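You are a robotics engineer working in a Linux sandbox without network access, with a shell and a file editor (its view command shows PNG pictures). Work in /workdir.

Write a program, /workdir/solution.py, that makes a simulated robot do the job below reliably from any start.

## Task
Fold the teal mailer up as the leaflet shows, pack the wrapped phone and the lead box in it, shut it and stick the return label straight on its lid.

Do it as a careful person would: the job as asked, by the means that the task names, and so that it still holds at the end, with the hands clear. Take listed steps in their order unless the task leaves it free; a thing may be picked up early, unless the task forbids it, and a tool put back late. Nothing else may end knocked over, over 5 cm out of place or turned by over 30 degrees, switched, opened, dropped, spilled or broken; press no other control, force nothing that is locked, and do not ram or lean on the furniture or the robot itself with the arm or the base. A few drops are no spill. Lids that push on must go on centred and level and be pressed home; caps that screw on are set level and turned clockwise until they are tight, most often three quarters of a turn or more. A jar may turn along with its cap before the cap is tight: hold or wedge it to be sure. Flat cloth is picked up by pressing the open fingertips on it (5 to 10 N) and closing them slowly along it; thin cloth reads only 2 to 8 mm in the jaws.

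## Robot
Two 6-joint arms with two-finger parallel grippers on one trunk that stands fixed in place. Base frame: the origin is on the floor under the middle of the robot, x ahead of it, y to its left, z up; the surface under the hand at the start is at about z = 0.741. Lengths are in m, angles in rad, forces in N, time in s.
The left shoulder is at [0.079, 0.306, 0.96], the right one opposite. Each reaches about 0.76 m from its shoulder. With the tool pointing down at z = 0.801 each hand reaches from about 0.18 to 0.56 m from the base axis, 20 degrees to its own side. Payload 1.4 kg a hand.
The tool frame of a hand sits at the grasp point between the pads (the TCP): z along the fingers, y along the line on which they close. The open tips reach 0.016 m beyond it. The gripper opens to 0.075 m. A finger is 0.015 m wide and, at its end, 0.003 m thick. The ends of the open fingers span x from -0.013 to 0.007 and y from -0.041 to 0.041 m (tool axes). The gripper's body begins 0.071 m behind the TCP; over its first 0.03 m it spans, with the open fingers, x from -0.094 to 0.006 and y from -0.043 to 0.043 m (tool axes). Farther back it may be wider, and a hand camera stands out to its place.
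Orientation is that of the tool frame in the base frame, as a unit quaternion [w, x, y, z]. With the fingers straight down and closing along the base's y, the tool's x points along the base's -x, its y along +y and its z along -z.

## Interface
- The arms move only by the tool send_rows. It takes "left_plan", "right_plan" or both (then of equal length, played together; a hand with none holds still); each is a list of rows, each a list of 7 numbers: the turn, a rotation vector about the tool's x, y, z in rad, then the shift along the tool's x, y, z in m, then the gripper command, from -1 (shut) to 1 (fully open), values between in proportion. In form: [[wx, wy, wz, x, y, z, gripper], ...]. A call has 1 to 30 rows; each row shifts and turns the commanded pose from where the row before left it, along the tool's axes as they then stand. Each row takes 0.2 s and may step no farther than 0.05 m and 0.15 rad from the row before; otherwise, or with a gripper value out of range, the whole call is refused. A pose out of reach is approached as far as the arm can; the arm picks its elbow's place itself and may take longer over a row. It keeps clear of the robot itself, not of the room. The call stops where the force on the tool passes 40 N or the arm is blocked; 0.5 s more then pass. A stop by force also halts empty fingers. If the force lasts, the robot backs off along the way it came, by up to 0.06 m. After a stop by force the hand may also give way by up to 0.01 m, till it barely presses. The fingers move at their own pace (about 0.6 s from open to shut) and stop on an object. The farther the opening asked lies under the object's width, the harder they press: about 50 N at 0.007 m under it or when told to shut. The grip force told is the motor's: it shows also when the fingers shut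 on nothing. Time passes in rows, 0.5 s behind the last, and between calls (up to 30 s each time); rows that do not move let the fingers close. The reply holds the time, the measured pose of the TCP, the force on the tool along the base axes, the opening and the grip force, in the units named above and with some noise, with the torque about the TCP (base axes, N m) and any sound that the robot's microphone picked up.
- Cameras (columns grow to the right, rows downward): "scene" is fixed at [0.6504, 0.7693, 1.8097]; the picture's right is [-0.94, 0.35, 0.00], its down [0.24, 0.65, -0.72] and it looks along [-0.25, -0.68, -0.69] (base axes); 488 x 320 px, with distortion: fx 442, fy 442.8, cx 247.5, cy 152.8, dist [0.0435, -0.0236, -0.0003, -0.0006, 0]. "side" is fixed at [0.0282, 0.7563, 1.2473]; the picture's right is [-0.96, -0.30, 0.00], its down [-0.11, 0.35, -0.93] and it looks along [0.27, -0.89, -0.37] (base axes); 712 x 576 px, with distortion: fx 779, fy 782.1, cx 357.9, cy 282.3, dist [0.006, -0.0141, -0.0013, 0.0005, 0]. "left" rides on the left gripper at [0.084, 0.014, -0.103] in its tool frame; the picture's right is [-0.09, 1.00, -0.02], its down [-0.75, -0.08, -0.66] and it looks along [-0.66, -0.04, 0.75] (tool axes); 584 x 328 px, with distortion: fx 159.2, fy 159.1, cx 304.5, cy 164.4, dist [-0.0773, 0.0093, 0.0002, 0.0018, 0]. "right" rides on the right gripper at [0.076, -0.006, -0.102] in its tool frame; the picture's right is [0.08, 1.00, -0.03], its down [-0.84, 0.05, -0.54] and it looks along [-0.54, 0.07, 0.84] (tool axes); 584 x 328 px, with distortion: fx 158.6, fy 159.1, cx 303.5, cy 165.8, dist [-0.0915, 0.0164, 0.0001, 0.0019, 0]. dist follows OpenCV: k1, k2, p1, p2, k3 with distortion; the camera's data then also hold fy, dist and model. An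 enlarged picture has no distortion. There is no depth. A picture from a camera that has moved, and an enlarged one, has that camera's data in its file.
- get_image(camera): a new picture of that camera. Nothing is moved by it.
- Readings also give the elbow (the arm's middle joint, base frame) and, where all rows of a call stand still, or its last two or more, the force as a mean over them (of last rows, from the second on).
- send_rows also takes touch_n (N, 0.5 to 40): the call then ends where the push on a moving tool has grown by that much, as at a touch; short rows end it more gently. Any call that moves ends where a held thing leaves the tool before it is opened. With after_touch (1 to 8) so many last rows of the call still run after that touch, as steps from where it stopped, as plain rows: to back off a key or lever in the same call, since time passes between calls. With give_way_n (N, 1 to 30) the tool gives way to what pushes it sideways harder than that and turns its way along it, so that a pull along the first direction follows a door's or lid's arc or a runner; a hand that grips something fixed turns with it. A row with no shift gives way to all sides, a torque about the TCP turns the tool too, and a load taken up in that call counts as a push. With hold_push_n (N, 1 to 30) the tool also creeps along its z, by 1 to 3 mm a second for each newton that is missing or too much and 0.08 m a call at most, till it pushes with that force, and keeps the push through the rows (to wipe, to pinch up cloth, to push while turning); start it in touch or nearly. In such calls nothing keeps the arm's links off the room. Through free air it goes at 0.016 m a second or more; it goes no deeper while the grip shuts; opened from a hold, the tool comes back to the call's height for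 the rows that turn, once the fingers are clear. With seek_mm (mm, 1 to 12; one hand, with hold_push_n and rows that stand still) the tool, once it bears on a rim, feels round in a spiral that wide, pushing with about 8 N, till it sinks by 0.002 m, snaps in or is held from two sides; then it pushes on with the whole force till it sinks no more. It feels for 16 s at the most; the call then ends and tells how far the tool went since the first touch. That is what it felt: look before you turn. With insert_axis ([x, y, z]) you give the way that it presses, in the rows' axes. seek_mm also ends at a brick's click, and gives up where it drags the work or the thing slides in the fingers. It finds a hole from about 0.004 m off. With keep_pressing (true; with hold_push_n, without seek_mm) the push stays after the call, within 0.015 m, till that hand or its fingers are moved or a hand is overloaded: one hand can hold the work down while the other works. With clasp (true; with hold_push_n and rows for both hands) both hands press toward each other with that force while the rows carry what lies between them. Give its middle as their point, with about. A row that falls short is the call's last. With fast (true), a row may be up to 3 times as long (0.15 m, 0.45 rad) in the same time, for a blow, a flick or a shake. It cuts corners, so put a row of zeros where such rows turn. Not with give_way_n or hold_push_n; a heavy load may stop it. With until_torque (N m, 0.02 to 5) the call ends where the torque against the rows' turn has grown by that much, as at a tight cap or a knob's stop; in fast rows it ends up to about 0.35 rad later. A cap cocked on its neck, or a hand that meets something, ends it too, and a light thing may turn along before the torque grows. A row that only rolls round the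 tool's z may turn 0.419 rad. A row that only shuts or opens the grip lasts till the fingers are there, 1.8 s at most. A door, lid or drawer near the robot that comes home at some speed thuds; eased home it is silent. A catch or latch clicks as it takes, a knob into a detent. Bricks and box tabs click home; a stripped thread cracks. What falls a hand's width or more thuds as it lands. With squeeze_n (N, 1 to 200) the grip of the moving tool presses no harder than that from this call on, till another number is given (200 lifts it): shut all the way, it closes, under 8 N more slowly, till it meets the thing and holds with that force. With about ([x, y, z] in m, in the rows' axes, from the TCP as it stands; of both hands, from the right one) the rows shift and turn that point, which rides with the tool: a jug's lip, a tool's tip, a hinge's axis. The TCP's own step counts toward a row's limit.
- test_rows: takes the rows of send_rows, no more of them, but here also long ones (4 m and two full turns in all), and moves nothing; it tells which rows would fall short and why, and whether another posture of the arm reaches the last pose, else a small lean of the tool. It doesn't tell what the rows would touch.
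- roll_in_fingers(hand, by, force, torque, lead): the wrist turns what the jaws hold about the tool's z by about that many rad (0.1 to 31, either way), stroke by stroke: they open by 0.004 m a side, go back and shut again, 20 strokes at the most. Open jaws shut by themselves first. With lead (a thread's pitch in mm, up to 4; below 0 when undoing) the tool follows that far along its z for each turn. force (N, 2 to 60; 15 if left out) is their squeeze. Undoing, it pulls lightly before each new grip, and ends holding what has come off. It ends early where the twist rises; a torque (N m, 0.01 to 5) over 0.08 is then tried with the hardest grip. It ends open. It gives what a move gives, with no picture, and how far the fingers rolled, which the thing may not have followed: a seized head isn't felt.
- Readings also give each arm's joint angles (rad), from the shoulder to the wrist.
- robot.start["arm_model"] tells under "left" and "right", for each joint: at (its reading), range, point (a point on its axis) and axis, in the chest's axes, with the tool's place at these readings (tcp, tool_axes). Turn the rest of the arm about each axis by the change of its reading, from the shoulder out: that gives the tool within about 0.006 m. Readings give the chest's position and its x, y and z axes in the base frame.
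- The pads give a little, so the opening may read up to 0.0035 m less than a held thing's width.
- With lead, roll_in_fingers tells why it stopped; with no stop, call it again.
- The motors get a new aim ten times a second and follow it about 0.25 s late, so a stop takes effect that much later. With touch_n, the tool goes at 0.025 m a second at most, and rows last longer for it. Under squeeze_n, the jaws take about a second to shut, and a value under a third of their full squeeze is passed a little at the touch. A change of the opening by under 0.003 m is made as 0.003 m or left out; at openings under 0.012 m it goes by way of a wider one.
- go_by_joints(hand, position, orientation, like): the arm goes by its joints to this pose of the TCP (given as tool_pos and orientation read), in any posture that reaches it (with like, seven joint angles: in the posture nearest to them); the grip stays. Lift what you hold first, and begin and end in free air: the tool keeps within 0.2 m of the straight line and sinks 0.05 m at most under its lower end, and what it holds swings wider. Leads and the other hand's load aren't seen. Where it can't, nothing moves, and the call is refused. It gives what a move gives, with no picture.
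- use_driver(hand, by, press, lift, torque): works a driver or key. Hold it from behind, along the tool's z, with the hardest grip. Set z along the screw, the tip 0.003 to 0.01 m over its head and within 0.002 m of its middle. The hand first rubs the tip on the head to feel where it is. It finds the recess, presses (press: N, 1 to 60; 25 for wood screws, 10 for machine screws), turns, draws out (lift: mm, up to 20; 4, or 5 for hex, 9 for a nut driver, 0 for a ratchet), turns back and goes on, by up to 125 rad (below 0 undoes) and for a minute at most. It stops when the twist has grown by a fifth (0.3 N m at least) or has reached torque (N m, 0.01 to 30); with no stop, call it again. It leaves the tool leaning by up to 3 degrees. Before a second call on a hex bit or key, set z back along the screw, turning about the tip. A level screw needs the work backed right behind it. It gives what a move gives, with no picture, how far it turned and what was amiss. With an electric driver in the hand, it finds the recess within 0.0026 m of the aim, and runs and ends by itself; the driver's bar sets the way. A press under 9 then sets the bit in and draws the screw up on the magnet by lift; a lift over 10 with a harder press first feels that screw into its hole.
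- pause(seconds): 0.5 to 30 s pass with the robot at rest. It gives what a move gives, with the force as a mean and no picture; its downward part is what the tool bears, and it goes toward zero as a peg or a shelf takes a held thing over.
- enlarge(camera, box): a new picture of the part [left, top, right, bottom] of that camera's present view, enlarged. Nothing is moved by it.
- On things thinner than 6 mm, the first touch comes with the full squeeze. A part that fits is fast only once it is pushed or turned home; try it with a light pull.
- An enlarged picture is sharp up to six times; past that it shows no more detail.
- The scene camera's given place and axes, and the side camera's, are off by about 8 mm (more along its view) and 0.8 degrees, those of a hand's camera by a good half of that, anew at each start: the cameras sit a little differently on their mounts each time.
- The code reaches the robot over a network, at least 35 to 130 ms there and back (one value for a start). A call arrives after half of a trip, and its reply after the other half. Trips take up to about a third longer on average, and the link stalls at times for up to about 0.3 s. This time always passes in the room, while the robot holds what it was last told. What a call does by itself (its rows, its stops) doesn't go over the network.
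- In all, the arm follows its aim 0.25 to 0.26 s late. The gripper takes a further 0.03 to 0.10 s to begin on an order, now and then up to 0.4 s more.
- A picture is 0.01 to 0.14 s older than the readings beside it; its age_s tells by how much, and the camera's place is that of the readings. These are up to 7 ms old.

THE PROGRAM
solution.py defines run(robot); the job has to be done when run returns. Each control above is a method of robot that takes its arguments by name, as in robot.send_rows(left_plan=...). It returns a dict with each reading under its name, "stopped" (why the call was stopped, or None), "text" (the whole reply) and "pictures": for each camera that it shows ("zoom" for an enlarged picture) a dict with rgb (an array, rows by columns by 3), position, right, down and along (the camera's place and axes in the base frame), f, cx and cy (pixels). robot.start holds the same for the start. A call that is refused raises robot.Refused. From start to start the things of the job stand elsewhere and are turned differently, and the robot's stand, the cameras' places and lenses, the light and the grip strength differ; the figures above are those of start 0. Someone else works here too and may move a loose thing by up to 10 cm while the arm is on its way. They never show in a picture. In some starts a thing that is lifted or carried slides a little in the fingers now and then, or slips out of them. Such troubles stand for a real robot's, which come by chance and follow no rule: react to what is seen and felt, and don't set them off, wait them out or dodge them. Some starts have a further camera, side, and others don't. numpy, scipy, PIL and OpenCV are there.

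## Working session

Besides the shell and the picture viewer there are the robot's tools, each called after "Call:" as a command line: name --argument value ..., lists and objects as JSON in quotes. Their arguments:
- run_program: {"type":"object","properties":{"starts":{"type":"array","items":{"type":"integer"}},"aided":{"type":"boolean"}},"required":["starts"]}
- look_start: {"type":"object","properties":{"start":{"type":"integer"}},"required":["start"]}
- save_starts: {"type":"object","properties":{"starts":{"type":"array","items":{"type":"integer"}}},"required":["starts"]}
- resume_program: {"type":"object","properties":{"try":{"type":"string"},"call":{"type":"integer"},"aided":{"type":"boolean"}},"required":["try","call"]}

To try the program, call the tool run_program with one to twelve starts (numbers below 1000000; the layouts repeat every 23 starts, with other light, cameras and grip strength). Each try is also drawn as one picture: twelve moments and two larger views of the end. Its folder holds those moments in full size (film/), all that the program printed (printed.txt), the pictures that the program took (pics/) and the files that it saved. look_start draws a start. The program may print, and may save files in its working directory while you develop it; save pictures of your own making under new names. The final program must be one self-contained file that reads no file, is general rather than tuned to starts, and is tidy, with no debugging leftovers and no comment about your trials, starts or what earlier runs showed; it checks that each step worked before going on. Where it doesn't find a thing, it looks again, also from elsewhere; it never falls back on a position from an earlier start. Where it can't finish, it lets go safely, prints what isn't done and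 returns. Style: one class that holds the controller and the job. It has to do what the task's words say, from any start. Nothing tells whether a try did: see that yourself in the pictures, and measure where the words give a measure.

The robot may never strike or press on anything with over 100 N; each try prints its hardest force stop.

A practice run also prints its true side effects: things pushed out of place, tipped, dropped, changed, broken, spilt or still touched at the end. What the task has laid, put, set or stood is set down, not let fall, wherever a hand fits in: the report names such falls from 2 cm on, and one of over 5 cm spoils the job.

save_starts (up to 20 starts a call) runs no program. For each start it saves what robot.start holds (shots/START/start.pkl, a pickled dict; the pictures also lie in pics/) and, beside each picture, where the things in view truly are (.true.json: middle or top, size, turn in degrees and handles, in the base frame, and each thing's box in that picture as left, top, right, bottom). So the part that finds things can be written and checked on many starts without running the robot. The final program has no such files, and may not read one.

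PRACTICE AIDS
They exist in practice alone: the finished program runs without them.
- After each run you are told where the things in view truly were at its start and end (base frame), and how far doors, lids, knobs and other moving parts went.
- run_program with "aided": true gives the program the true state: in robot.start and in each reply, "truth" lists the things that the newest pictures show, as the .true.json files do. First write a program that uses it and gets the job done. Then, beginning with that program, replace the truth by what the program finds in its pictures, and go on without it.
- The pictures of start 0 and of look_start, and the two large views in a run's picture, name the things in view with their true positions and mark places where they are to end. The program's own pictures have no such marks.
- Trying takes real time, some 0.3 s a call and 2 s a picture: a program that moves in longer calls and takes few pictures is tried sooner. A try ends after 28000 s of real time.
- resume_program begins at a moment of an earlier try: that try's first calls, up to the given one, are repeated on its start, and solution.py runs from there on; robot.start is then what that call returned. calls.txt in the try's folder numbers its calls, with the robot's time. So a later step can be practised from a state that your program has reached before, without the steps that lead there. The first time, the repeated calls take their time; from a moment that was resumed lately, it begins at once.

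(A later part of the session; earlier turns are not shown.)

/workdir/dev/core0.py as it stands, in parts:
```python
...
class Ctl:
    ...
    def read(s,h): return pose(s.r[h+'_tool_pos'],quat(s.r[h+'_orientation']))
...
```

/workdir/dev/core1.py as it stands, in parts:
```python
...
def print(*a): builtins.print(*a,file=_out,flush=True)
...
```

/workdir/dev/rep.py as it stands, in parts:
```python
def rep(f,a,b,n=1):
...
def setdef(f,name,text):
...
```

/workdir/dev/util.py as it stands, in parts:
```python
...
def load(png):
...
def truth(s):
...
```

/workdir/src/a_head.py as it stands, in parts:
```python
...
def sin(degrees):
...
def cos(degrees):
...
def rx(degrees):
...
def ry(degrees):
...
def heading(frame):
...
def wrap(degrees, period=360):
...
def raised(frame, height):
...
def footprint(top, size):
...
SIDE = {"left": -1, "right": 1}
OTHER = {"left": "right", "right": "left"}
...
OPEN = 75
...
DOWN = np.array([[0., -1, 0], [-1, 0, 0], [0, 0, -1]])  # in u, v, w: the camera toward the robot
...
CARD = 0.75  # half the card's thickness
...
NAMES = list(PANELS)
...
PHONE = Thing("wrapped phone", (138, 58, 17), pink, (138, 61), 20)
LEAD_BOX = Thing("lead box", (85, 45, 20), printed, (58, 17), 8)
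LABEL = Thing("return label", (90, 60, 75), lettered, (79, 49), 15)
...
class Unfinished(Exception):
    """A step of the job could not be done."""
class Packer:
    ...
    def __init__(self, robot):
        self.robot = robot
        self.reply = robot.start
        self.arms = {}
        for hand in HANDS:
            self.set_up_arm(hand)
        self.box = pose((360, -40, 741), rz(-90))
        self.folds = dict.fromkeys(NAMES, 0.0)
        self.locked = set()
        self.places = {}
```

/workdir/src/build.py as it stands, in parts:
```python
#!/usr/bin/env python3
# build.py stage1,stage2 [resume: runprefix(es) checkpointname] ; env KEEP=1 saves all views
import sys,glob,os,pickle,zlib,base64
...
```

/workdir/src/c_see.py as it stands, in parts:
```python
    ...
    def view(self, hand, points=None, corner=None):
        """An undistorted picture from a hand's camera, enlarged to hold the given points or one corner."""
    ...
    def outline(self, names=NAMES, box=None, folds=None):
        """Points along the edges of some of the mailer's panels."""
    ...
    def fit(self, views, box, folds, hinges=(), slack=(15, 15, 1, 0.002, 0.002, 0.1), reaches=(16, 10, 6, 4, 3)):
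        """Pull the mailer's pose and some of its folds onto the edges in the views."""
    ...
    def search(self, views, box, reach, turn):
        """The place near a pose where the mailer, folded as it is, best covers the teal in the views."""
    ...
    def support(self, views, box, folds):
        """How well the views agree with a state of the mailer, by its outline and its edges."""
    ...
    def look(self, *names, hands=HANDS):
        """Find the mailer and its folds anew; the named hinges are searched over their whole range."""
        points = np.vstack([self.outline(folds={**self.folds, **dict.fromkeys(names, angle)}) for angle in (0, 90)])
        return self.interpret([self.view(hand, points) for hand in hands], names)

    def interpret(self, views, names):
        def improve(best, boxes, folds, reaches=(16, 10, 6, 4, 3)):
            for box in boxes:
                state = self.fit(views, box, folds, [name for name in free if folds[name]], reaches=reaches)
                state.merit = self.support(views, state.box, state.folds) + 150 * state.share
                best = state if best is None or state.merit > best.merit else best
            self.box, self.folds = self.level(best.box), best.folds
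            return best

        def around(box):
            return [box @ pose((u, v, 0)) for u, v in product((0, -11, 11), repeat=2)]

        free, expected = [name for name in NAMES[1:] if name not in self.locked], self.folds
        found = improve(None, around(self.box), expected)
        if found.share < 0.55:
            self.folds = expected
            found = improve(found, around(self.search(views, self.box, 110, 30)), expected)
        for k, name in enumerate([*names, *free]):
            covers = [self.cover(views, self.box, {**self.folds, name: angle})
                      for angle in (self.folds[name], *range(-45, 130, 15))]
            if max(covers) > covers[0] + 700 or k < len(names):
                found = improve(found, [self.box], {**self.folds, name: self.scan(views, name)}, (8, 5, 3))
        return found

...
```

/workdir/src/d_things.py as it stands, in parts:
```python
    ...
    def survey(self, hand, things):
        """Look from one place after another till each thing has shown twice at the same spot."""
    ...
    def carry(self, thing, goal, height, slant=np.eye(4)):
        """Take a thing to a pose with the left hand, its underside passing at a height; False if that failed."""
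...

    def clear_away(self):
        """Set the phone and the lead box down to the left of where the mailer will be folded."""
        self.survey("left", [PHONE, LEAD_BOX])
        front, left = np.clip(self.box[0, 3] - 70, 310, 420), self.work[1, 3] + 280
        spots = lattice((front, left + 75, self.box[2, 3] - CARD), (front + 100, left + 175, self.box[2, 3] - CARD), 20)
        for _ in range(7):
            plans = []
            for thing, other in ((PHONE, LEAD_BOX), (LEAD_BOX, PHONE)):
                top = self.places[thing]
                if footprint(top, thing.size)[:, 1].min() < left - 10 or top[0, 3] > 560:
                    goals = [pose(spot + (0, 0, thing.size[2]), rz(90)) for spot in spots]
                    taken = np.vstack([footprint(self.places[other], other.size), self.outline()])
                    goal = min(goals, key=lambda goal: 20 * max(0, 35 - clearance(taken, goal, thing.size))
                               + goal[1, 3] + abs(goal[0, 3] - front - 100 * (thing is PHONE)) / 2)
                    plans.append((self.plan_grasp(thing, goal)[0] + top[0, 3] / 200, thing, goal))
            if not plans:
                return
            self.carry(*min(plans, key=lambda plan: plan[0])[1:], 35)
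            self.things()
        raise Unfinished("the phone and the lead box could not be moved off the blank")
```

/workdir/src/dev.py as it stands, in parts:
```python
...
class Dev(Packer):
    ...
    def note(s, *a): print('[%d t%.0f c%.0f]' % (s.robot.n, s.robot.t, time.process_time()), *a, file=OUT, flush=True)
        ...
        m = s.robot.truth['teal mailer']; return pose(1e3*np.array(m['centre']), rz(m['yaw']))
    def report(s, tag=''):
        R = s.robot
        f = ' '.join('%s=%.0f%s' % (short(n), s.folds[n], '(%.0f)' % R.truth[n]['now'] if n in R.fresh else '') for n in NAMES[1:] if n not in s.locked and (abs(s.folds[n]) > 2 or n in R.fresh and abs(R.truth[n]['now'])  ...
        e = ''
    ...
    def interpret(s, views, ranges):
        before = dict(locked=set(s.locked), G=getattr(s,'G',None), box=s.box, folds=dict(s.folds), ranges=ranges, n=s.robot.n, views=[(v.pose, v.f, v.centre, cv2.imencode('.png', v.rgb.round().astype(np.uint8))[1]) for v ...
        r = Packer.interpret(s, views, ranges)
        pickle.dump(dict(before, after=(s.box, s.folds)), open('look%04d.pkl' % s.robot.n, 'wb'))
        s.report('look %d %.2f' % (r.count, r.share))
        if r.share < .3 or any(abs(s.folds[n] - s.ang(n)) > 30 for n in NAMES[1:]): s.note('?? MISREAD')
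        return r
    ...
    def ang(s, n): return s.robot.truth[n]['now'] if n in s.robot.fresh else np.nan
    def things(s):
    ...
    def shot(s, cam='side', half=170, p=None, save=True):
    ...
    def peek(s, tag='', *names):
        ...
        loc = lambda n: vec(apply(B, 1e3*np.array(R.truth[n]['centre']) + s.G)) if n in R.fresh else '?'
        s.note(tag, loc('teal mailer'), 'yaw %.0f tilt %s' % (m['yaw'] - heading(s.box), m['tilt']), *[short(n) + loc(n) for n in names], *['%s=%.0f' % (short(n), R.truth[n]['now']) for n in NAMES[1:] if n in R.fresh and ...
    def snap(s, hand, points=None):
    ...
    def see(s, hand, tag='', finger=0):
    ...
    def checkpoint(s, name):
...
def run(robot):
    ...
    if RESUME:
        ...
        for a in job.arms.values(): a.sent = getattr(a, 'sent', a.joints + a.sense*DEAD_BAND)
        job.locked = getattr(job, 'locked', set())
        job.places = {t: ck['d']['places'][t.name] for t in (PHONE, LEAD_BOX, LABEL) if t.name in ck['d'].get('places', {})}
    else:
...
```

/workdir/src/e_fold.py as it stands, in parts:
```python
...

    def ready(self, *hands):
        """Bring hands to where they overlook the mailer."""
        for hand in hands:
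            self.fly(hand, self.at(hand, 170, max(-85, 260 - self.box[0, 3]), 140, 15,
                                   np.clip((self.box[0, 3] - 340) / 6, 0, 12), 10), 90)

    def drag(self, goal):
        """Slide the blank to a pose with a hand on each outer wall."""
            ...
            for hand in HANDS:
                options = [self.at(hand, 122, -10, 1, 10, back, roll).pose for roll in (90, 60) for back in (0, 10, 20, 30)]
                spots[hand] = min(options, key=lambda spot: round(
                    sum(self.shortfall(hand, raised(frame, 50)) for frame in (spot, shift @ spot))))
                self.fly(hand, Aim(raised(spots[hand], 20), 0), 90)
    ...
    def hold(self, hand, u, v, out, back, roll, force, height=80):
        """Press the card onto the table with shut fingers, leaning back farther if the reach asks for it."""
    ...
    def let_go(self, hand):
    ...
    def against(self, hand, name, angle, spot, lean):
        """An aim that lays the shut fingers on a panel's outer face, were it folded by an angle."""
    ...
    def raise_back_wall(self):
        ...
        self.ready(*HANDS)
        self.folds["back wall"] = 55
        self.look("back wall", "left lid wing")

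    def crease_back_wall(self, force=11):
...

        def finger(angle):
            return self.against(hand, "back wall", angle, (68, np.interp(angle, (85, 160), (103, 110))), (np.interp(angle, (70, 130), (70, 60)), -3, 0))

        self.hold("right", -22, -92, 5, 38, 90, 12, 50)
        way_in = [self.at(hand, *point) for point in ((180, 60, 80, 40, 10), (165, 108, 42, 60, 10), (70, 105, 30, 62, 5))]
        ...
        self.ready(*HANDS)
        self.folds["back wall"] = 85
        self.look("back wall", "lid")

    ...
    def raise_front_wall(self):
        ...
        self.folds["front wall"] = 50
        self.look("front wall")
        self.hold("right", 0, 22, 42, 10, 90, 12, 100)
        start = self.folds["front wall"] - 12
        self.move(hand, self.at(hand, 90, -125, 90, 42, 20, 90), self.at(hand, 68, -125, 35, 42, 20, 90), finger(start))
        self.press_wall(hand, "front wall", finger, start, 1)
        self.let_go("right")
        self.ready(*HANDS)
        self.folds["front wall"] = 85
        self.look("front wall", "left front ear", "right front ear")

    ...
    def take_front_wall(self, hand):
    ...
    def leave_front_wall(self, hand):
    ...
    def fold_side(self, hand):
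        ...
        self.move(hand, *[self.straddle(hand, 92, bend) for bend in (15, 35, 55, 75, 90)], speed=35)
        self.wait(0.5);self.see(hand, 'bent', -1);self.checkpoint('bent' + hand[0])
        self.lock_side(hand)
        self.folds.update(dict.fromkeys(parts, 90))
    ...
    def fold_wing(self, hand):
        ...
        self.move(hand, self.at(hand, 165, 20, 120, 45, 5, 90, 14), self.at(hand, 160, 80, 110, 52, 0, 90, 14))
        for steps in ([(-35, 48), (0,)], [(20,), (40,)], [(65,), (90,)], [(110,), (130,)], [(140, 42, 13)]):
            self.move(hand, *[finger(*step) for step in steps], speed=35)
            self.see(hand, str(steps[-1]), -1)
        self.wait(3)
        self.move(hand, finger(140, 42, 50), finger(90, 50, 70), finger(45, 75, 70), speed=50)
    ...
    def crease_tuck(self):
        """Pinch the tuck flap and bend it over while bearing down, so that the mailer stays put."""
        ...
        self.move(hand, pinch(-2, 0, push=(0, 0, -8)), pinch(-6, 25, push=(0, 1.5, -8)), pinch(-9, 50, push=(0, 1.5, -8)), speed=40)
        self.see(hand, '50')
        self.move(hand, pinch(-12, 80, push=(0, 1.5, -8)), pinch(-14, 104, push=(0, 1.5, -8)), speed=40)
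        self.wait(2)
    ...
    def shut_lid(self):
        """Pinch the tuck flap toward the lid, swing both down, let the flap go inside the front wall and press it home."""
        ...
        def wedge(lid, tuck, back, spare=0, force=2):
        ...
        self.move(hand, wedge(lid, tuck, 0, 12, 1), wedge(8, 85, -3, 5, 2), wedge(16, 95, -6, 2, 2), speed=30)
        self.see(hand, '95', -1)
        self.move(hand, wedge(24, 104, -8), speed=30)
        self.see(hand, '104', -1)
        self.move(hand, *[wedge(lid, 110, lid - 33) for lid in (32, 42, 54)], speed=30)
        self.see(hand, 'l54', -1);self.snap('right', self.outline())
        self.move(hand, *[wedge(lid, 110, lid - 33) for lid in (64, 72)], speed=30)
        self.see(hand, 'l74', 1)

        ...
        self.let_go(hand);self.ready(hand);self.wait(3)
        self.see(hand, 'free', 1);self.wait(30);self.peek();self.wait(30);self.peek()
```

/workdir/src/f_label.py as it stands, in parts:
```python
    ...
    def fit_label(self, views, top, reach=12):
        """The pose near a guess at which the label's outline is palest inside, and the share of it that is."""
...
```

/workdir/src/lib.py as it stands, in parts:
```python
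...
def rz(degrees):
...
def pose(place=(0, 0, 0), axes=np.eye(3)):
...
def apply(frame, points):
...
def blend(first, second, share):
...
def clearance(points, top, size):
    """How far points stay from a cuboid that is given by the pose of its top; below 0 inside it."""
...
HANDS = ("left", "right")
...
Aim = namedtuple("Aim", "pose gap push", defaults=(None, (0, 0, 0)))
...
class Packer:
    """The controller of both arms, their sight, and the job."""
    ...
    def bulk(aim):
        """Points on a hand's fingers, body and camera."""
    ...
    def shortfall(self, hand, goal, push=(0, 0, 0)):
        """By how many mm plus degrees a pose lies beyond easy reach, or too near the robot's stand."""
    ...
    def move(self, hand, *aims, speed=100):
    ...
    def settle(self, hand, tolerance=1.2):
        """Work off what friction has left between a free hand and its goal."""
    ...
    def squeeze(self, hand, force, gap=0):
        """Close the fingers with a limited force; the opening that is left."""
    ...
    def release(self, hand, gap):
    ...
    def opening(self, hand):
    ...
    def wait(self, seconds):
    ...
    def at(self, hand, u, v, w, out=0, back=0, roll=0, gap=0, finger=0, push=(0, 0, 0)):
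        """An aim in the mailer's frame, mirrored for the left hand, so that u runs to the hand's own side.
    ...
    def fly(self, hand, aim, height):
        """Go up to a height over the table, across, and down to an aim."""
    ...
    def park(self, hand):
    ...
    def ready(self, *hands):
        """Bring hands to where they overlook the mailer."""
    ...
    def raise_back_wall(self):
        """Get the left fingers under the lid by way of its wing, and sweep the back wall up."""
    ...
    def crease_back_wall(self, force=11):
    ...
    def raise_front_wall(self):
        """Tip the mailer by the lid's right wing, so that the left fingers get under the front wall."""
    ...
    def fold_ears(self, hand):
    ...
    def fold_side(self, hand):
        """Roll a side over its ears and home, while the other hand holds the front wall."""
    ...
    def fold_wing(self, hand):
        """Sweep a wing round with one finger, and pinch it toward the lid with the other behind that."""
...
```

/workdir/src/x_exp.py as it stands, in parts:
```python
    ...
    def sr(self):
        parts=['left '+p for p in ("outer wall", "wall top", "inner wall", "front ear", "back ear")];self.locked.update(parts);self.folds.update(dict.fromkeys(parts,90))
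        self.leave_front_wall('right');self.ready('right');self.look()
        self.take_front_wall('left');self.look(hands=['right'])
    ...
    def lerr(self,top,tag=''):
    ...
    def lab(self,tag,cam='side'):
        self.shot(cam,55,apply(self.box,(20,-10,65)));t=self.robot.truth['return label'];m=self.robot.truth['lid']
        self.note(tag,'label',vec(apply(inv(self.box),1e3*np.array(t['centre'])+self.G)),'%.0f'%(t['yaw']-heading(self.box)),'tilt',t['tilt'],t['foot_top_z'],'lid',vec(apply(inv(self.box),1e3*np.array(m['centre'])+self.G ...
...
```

```bash
cd /workdir/src; ../dev/T <<'E'
import io,contextlib
L=pickle.load(open('/workdir/dev/layouts.pkl','rb'))
P={}
class D(Dry):
    def track(s,hand,aim,count):
        g0=s.arms[hand].goal
        if hand=='right':
            for k in (.33,.66,1): P.setdefault(s.tag,[]).append(apply(inv(s.box),s.bulk(Aim(blend(g0,aim.pose,k),aim.gap or s.arms[hand].gap))))
        return Packer.track(s,hand,aim,count)
def go(tag,f,X=430,Y=60,**k):
    j=dry('074_start9','er',X,Y,-90,**k);j.__class__=D;j.locked=set();j.tag='x';j.ready(*HANDS);j.tag=tag;f(j)
go('back',lambda j:j.raise_back_wall(),350,15)
go('creaseb',lambda j:j.crease_back_wall(),bw=48)
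go('front',lambda j:j.raise_front_wall(),bw=85)
go('ears',lambda j:j.fold_ears('right'),bw=75,fw=88)
go('side',lambda j:j.fold_side('right'),bw=87,fw=88)
go('wing',lambda j:j.fold_wing('right'),bw=90,fw=88)
for t,p in P.items():
    p=np.vstack(p);p=p[p[:,2]<90];P[t]=p
    print(t,{v:int(p[p[:,1]>v,0].max(initial=0)) for v in (-150,-100,-50,0,50,100,150)})
for k,t in L.items():
    l=t['return label'];top=pose((1e3*l['centre'][0],1e3*l['centre'][1],75),rz(l['yaw']));x0=1e3*t['teal mailer']['centre'][0]
    r={}
    for tag,p in P.items():
        if not len(p): continue
        B=pose((np.clip(350,x0-55,max(x0+10,285)),15,0) if tag=='back' else (433,57,0),rz(-92.5));q=apply(B,p)
        c=min(clearance(q,top,(60,90,2)),clearance(q,top@pose((0,37,0)),(120,118,75)))
        if c<45: r[tag]=round(c)
    lf=t.get('mailer leaflet');print(k,x0,top[:2,3],r,lf and (lf['centre'],lf['yaw'])) if r or lf else 0
E
```

```text
x {-150: 0, -100: 0, -50: 0, 0: 0, 50: 0, 100: 0, 150: 0}
back {-150: 135, -100: 135, -50: 135, 0: 135, 50: 135, 100: 135, 150: 135}
creaseb {-150: 51, -100: 51, -50: 0, 0: 0, 50: 0, 100: 0, 150: 0}
front {-150: 178, -100: 178, -50: 178, 0: 178, 50: 0, 100: 0, 150: 0}
ears {-150: 272, -100: 272, -50: 272, 0: 272, 50: 266, 100: 266, 150: 229}
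side {-150: 312, -100: 312, -50: 312, 0: 311, 50: 309, 100: 0, 150: 0}
wing {-150: 0, -100: 0, -50: 0, 0: 0, 50: 0, 100: 0, 150: 0}
1 420.0 [ 577. -269.] {'ears': 14, 'side': 43} None
3 320.0 [ 403. -345.] {'ears': 40, 'side': 7} None
5 491.0 [ 560. -257.] {'ears': 1, 'side': 26} None
6 282.0 [ 497. -329.] {'side': 17} None
7 333.0 [ 515. -289.] {'ears': 15, 'side': 2} None
8 427.0 [ 566. -201.] {'back': 15, 'ears': -13, 'side': 28} None
9 280.0 [ 339. -304.] {'ears': 43, 'side': 8} None
11 351.0 [ 525. -250.] {'ears': -7, 'side': 0} None
14 360.0 [ 521. -296.] {'ears': 22, 'side': 8} None
17 326.0 [ 547. -322.] {'side': 44} None
19 451.0 [ 564. -318.] {'ears': 41} None
20 253.0 [ 376. -322.] {'ears': 24, 'side': -2} None
21 448.0 [ 580. -275.] {'ears': 11, 'side': 44} None
```

```bash
cd /workdir/src; python3 - <<'E'
from rep import *
import re
setdef('c_see.py','interpret','''
    def interpret(self, views, names):
        def improve(best, boxes, folds, reaches=(16, 10, 6, 4, 3)):
            for box in boxes:
                state = self.fit(views, box, folds, free, reaches=reaches)
                state.merit = self.support(views, state.box, state.folds) + 150 * state.share
                best = state if best is None or state.merit > best.merit else best
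            return best

        def around(box):
            return [box @ pose((u, v, 0)) for u, v in product((0, -11, 11), repeat=2)]

        free = [name for name in NAMES if name in names or name in ("front wall", "back wall") and self.folds[name]]
        found = improve(None, around(self.box), self.folds)
        if found.share < 0.55:
            found = improve(found, around(self.search(views, self.box, 110, 30)), self.folds)
        for name in names:
            found = improve(found, [found.box], {**found.folds, name: self.scan(views, found, name)}, (8, 5, 3))
        self.box, self.folds = self.level(found.box), found.folds
        return found
''')
setdef('c_see.py','scan','''
    def scan(self, views, state, name):
        """The fold of one hinge that the views support best."""
        angles = np.arange(-48, 140, 3.0)
        scores = [self.support(views, state.box, {**state.folds, name: angle}) for angle in angles]
        scores = np.convolve(scores, [0.25, 0.5, 0.25], "valid") - abs(angles[1:-1] - self.folds[name]) / 25
        return angles[1 + scores.argmax()]
''')
rep('a_head.py','        self.locked = set()\n','')
rep('dev.py',"n not in s.locked and (abs(s.folds[n]) > 2 or n in R.fresh and abs(R.truth[n]['now']) > 2))","n in names or n in ('front wall','back wall') and s.folds[n] or abs(s.ang(n)-s.folds[n]) > 7)")
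rep('dev.py',"def report(s, tag=''):","def report(s, tag='', names=()):")
rep('dev.py',"(r.count, r.share))","(r.count, r.share), ranges)")
rep('dev.py',"locked=set(s.locked), ","")
rep('dev.py',"and (n not in s.locked or abs(R.truth[n]['now'] - 90) > 4)]","and abs(R.truth[n]['now'] - s.folds[n]) > 3.5]")
rep('dev.py',"        job.locked = getattr(job, 'locked', set())\n","")
setdef('e_fold.py','ready','''
    def ready(self, *hands):
        """Bring hands to where they overlook the mailer, with the fingers out of the line of sight."""
        for hand in hands:
            self.fly(hand, self.at(hand, 205, max(-85, 260 - self.box[0, 3]), 140, 3,
                                   np.clip((self.box[0, 3] - 340) / 6, 0, 12)), 110)
''')
rep('e_fold.py','''options = [self.at(hand, 122, -10, 1, 10, back, roll).pose for roll in (90, 60) for back in (0, 10, 20, 30)]
                spots[hand] = min(options, key=lambda spot: round(
                    sum(self.shortfall(hand, raised(frame, 50)) for frame in (spot, shift @ spot))))''','''options = [self.at(hand, 120, v, 1, 10, back, roll).pose
                           for v, roll, back in product((-10, 35, 85), (90, 60), (0, 10, 20, 30))
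                           if v < 56 or not self.folds["back wall"]]
                spots[hand] = min(options, key=lambda spot: round(sum(
                    self.shortfall(hand, raised(frame, height)) for frame in (spot, shift @ spot) for height in (0, 50))))''')
rep('d_things.py','''    def clear_away(self):
        """Set the phone and the lead box down to the left of where the mailer will be folded."""''','''    def clear_away(self, left):
        """Set the phone and the lead box down beyond a line on the left."""''')
rep('d_things.py','front, left = np.clip(self.box[0, 3] - 70, 310, 420), self.work[1, 3] + 280','front = np.clip(self.box[0, 3] - 70, 310, 420)')
rep('e_fold.py','''        self.folds["back wall"] = 55
        self.look("back wall", "left lid wing")''','''        self.folds.update({"back wall": 48, "left lid wing": 19})
        self.look("back wall", "left lid wing")''')
rep('e_fold.py','''        self.folds["back wall"] = 85
        self.look("back wall", "lid")''','''        self.folds.update({"back wall": 85, "left back ear": -10, "right back ear": -10})
        self.look("back wall")''')
rep('e_fold.py','''        def finger(angle):
            return self.against(hand, "front wall", angle, (68, -np.interp(angle, (45, 90), (106, 100))), (42, 20, 90))

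''','')
rep('e_fold.py','''        self.look("front wall")
        self.hold("right", 0, 22''','''        self.look("front wall")

    def crease_front_wall(self):
        hand = "left"

        def finger(angle):
            return self.against(hand, "front wall", angle, (68, -np.interp(angle, (45, 90), (106, 100))), (42, 20, 90))

        self.hold("right", 0, 22''')
rep('e_fold.py','start = self.folds["front wall"] - 12','start = 38')
rep('e_fold.py','''        self.wait(0.5);self.see(hand, 'bent', -1);self.checkpoint('bent' + hand[0])
''','''        self.see(hand, 'bent', -1)
''')
rep('e_fold.py','''        self.locked.update(parts)
''','')
rep('e_fold.py','''        for steps in ([(-35, 48), (0,)], [(20,), (40,)], [(65,), (90,)], [(110,), (130,)], [(140, 42, 13)]):
            self.move(hand, *[finger(*step) for step in steps], speed=35)
            self.see(hand, str(steps[-1]), -1)
''','''        self.move(hand, finger(-35, 48), *map(finger, (0, 20, 40, 65, 90, 110, 130)), finger(140, 42, 13), speed=35)
        self.see(hand, 'wing', -1)
''')
rep('e_fold.py','''        self.see(hand, '50')
''','')
rep('e_fold.py','''        self.see(hand, '95', -1)
        self.move(hand, wedge(24, 104, -8), speed=30)
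        self.see(hand, '104', -1)
        self.move(hand, *[wedge(lid, 110, lid - 33) for lid in (32, 42, 54)], speed=30)
        self.see(hand, 'l54', -1);self.snap('right', self.outline())
        self.move(hand, *[wedge(lid, 110, lid - 33) for lid in (64, 72)], speed=30)
''','''        self.move(hand, wedge(24, 108, -8), *[wedge(lid, 119, lid - 33) for lid in (32, 42, 54)], speed=30)
        self.see(hand, 'l54', -1)
        self.move(hand, *[wedge(lid, 119, lid - 33) for lid in (62, 69)], speed=30)
''')
rep('e_fold.py',"self.see(hand, 'free', 1);self.wait(30);self.peek();self.wait(30);self.peek()",'''self.folds.update({"front wall": 89, "back wall": 91, "lid": 91, "tuck flap": 88})
        self.peek('free');self.look("lid")''')
s=open('f_label.py').read()
s+='''
    def find_label(self):
        """The label's pose on its feeder, with v running from the free end into the feeder."""
        for _ in range(3):
            self.survey("right", [LABEL])
            top = pose(self.places[LABEL][:3, 3], rz(wrap(heading(self.places[LABEL]), 180) - 90))
            above = [pose(top[:3, 3] + (-40, 0, 90), rz(-90) @ rx(back) @ DOWN) for back in (10, 0, 20, 30)]
            self.fly("right", Aim(min(above, key=lambda spot: round(self.shortfall("right", spot))), OPEN), 160)
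            top, share = self.fit_label([self.view("right", footprint(top, (100, 130, 0)))], top)
            self.lerr(top, 'found %.2f' % share)
            if share > 0.6:
                return top
        raise Unfinished("the return label's outline could not be made out")

    @staticmethod
    def on_label(top, grip, pitch, v=-33, w=0, gap=0):
        """An aim with the fingers above and below a label's near end; the grip is the hand's swing and roll."""
        return Aim(top @ pose((0, v, w), rx(90 - pitch) @ ry(grip[0]) @ rz(grip[1]) @ DOWN), gap)

    def flattest(self, top, grip):
        """The least pitch at which the right hand can come to a label's near end."""
        return next((pitch for pitch in range(10, 50, 5) if all(
            self.shortfall("right", self.on_label(top, grip, pitch, v, w).pose) < 1 for v, w in ((-58, 0), (-33, 50)))), 50)

    def take_label(self, goal):
        """Pinch the label and bring it over its goal; the grip, the pitch and where the hand has to go for it."""
        hand, top = "right", self.find_label()
        grip = min(product((0, -15, 15, -30, 30), (90, -90)), key=lambda grip: max(15, self.flattest(top, grip))
                   + max(20, self.flattest(goal, grip)) / 2 + abs(grip[0]) / 8 - grip[1] / 30)
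        pitch = self.flattest(top, grip)
        self.note('grip', grip, pitch, self.flattest(goal, grip))
        self.fly(hand, self.on_label(top, grip, pitch, -60, 0, 26), 150)
        self.settle(hand)
        self.move(hand, self.on_label(top, grip, pitch, gap=26), speed=30)
        self.settle(hand)
        self.grip(hand, 13)
        self.squeeze(hand, LABEL.squeeze)
        self.move(hand, self.on_label(top, grip, pitch, w=10), self.on_label(top, grip, pitch, -35, 60), speed=25)
        pitch = max(20, self.flattest(goal, grip))
        slope = pitch + 8
        self.fly("left", self.at("left", -60, 40, 150, 15, 0, 90, OPEN), 150)
        self.fly(hand, self.on_label(goal, grip, pitch, 45 - 78 * cos(slope), 78 * sin(slope) + 14), 155)
        self.settle(hand)
        hanging = goal @ pose((0, 45, 14), rx(-slope)) @ pose((0, -45, 1))
        seen, share = self.fit_label([self.view("left", footprint(hanging, (100, 130, 0)))], hanging)
        self.lab('hanging %.2f %s %.1f gap %.1f' % (share, (inv(hanging) @ seen)[:2, 3], heading(inv(hanging) @ seen), self.opening(hand)));self.snap('left', footprint(hanging, (100, 130, 0)))
        return (grip, pitch, goal @ inv(seen) @ hanging) if share > 0.5 else None

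    def stick_label(self):
        """Lay the label on the lid from its far end, hold it while the fingers slide off, and press it all over."""
        def pad(v, w, force=0, gap=0, lean=(25, 0, 90)):
            return self.at("left", -20, v, w, *lean, gap, push=(0, 0, -force))

        goal = self.box @ pose((20, 0, 57))
        held = next(filter(None, (self.take_label(goal) for _ in range(3))), None)
        if not held:
            raise Unfinished("the return label could not be taken from its feeder")
        grip, pitch, aim = held
        self.move("right", *[self.on_label(aim, grip, pitch, 45 - 78 * cos(slope), 78 * sin(slope) + lift)
                             for slope, lift in ((pitch + 8, 14), (pitch + 8, 0), (18, 0), (10, 0), (3, 0))], speed=15)
        self.move("left", pad(35, 75))
        self.move("left", pad(35, 57), pad(35, 57, 3), pad(35, 66), pad(5, 66), pad(5, 57), pad(5, 57, 4), speed=30)
        self.lab('pressed')
        self.move("right", self.on_label(aim, grip, pitch, w=8))
        self.release("right", 13)
        self.move("right", self.on_label(aim, grip, pitch, -70, 11, 13), speed=15)
        self.ready("right")
        self.let_go("left")
        for gap, way in ((14, -1), (44, 1)):
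            self.move("left", *[pad(v, w, force, gap, (0, 20, 0)) for v in way * np.arange(-40, 41, 10)
                                for w, force in ((68, 0), (57, 0), (57, 4), (57, 4), (68, 0))], speed=40)
        self.fly("left", self.at("left", -20, 10, 130, 5, 22, 0, OPEN), 110)
        seen, share = self.fit_label([self.view("left", footprint(goal, (100, 130, 0)))], goal)
        self.snap('left', footprint(goal, (200, 130, 0)))
        self.ready("left")
        self.look("lid")
        self.lab('end %.2f %s %.1f' % (share, (inv(self.box) @ seen)[:2, 3], heading(inv(self.box) @ seen)))
'''
open('f_label.py','w').write(s)
open('g_job.py','w').write('''
    # ------------------------------------------------------------ the job

    def insist(self, fold, name, least, *arguments):
        """Make a fold, and make it again till the look that ends it shows the hinge at the least angle."""
        for _ in range(3):
            fold(*arguments)
            if self.folds[name] >= least:
                return
        raise Unfinished(f"the {name} does not stay folded")

    def make_room(self):
        """Choose where to fold, clear of the feeder, and free that place."""
        self.report()
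        feeder = footprint(self.find_label() @ pose((0, 37, 0)), (120, 118, 0))
        self.park("right")
        x, _, z = self.box[:3, 3]
        near = np.clip(350, x - 55, max(x + 10, 285))
        self.bench = pose((max(near, 428), np.clip(feeder[:, 1].max() + 345, 70, 108), z), rz(-90))
        self.clear_away(self.bench[1, 3] + 240)
        self.ready(*HANDS)
        self.look()
        self.drag(pose((near, self.bench[1, 3] - 55, z), rz(-90)))

    def fold_back(self):
        self.insist(self.raise_back_wall, "back wall", 30)
        self.drag(self.bench)
        self.insist(self.crease_back_wall, "back wall", 78)

    def fold_front(self):
        self.insist(self.raise_front_wall, "front wall", 30)
        self.insist(self.crease_front_wall, "front wall", 68)

    def ears(self):
        for hand in HANDS:
            self.fold_ears(hand)
            self.leave_front_wall(OTHER[hand])
            self.ready(OTHER[hand])
            self.look()

    def sl(self):
        self.take_front_wall("right")
        self.look(hands=["left"])
        self.insist(self.right_back_wall, "back wall", 83)
        self.fold_side("left")
        self.leave_front_wall("right");self.ready("right");self.look()

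    def sr(self):
        self.take_front_wall('left');self.look(hands=['right'])
        self.fold_side('right')
        self.leave_front_wall('left');self.ready('left');self.look()

    def pack(self):
        self.park('right')
        level = CARD
        for thing in (PHONE, LEAD_BOX):
            level += thing.size[2]
            self.note(self.carry(thing, self.box @ pose((0, 7, level + thing.size[1] / 2 * sin(6)), rx(6)), 80, self.box @ pose((0, -28, 0), rx(6)) @ inv(self.box)))
            self.things();self.peek('packed', thing.name);self.snap('left', self.outline(['base']))
        self.ready(*HANDS);self.look()

    def wings(self):
        for hand in HANDS:
            self.insist(self.fold_wing, hand + " lid wing", 78, hand)

    def lid(self):
        self.insist(self.crease_tuck, "tuck flap", 35)
        self.shut_lid()
''')
s=open('x_exp.py').read()
keep=''.join(re.search(r'^    def %s\(.*?(?=^    def |\Z)'%n,s,re.S|re.M)[0] for n in ('lerr','lab'))
keep=keep.replace("self.shot(cam,55,apply(self.box,(20,-10,65)));","self.shot(cam,55,apply(self.box,(20,-10,65)),False);self.shot('scene',save=False);")
open('x_exp.py','w').write('\n'+keep)
rep('build.py',"res=''\n","res=''\nALL='calibrate,make_room,fold_back,fold_front,ears,sl,sr,pack,wings,lid,stick_label'.split(',')\nif ':' in sys.argv[1]:\n    a,b=sys.argv[1].split(':');sys.argv[1]=','.join(ALL[ALL.index(a) if a else 0:ALL.index(b)+1 if b else None])\n")
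E
./build.py :; ../dev/T <<'E'
class D(Dry):
    def track(s,hand,aim,count):
        r=s.shortfall(hand,aim.pose,aim.push)
        if r>1: print(' ',s.tag,hand[0],(apply(inv(s.box),aim.pose[:3,3])*(SIDE[hand],1,1)).round(),round(r))
        return Packer.track(s,hand,aim,count)
def go(tag,f,X=440,Y=100,**k):
    j=dry('074_start9','er',X,Y,-92,**k);j.__class__=D;j.tag=tag;j.ready(*HANDS);f(j)
go('back',lambda j:j.raise_back_wall(),350,50)
go('backfar',lambda j:j.raise_back_wall(),436,50)
go('creaseb',lambda j:j.crease_back_wall(),bw=48)
go('front',lambda j:(j.raise_front_wall(),j.crease_front_wall()),bw=85)
for h in HANDS:
  go('ears',lambda j:j.fold_ears(h),bw=75,fw=88)
  go('side',lambda j:j.fold_side(h),bw=87,fw=88)
  go('wing',lambda j:j.fold_wing(h),bw=90,fw=88)
go('tuck',lambda j:(j.crease_tuck()),bw=90,fw=88)
go('lid',lambda j:(j.shut_lid()),bw=90,fw=88,tf=53)
E
```

```text
  backfar r [ 60. 175.  80.] 2
  backfar r [ 60. 175.  80.] 2
  backfar r [ 60. 175.  80.] 2
  backfar l [ 70. 105.  56.] 3
  creaseb l [70. 88. 50.] 9
  creaseb l [68. 81. 41.] 19
  tuck l [ 15.  56. 240.] 1
  tuck l [ 15.  56. 238.] 1
  tuck l [ 15.  58. 165.] 7
```

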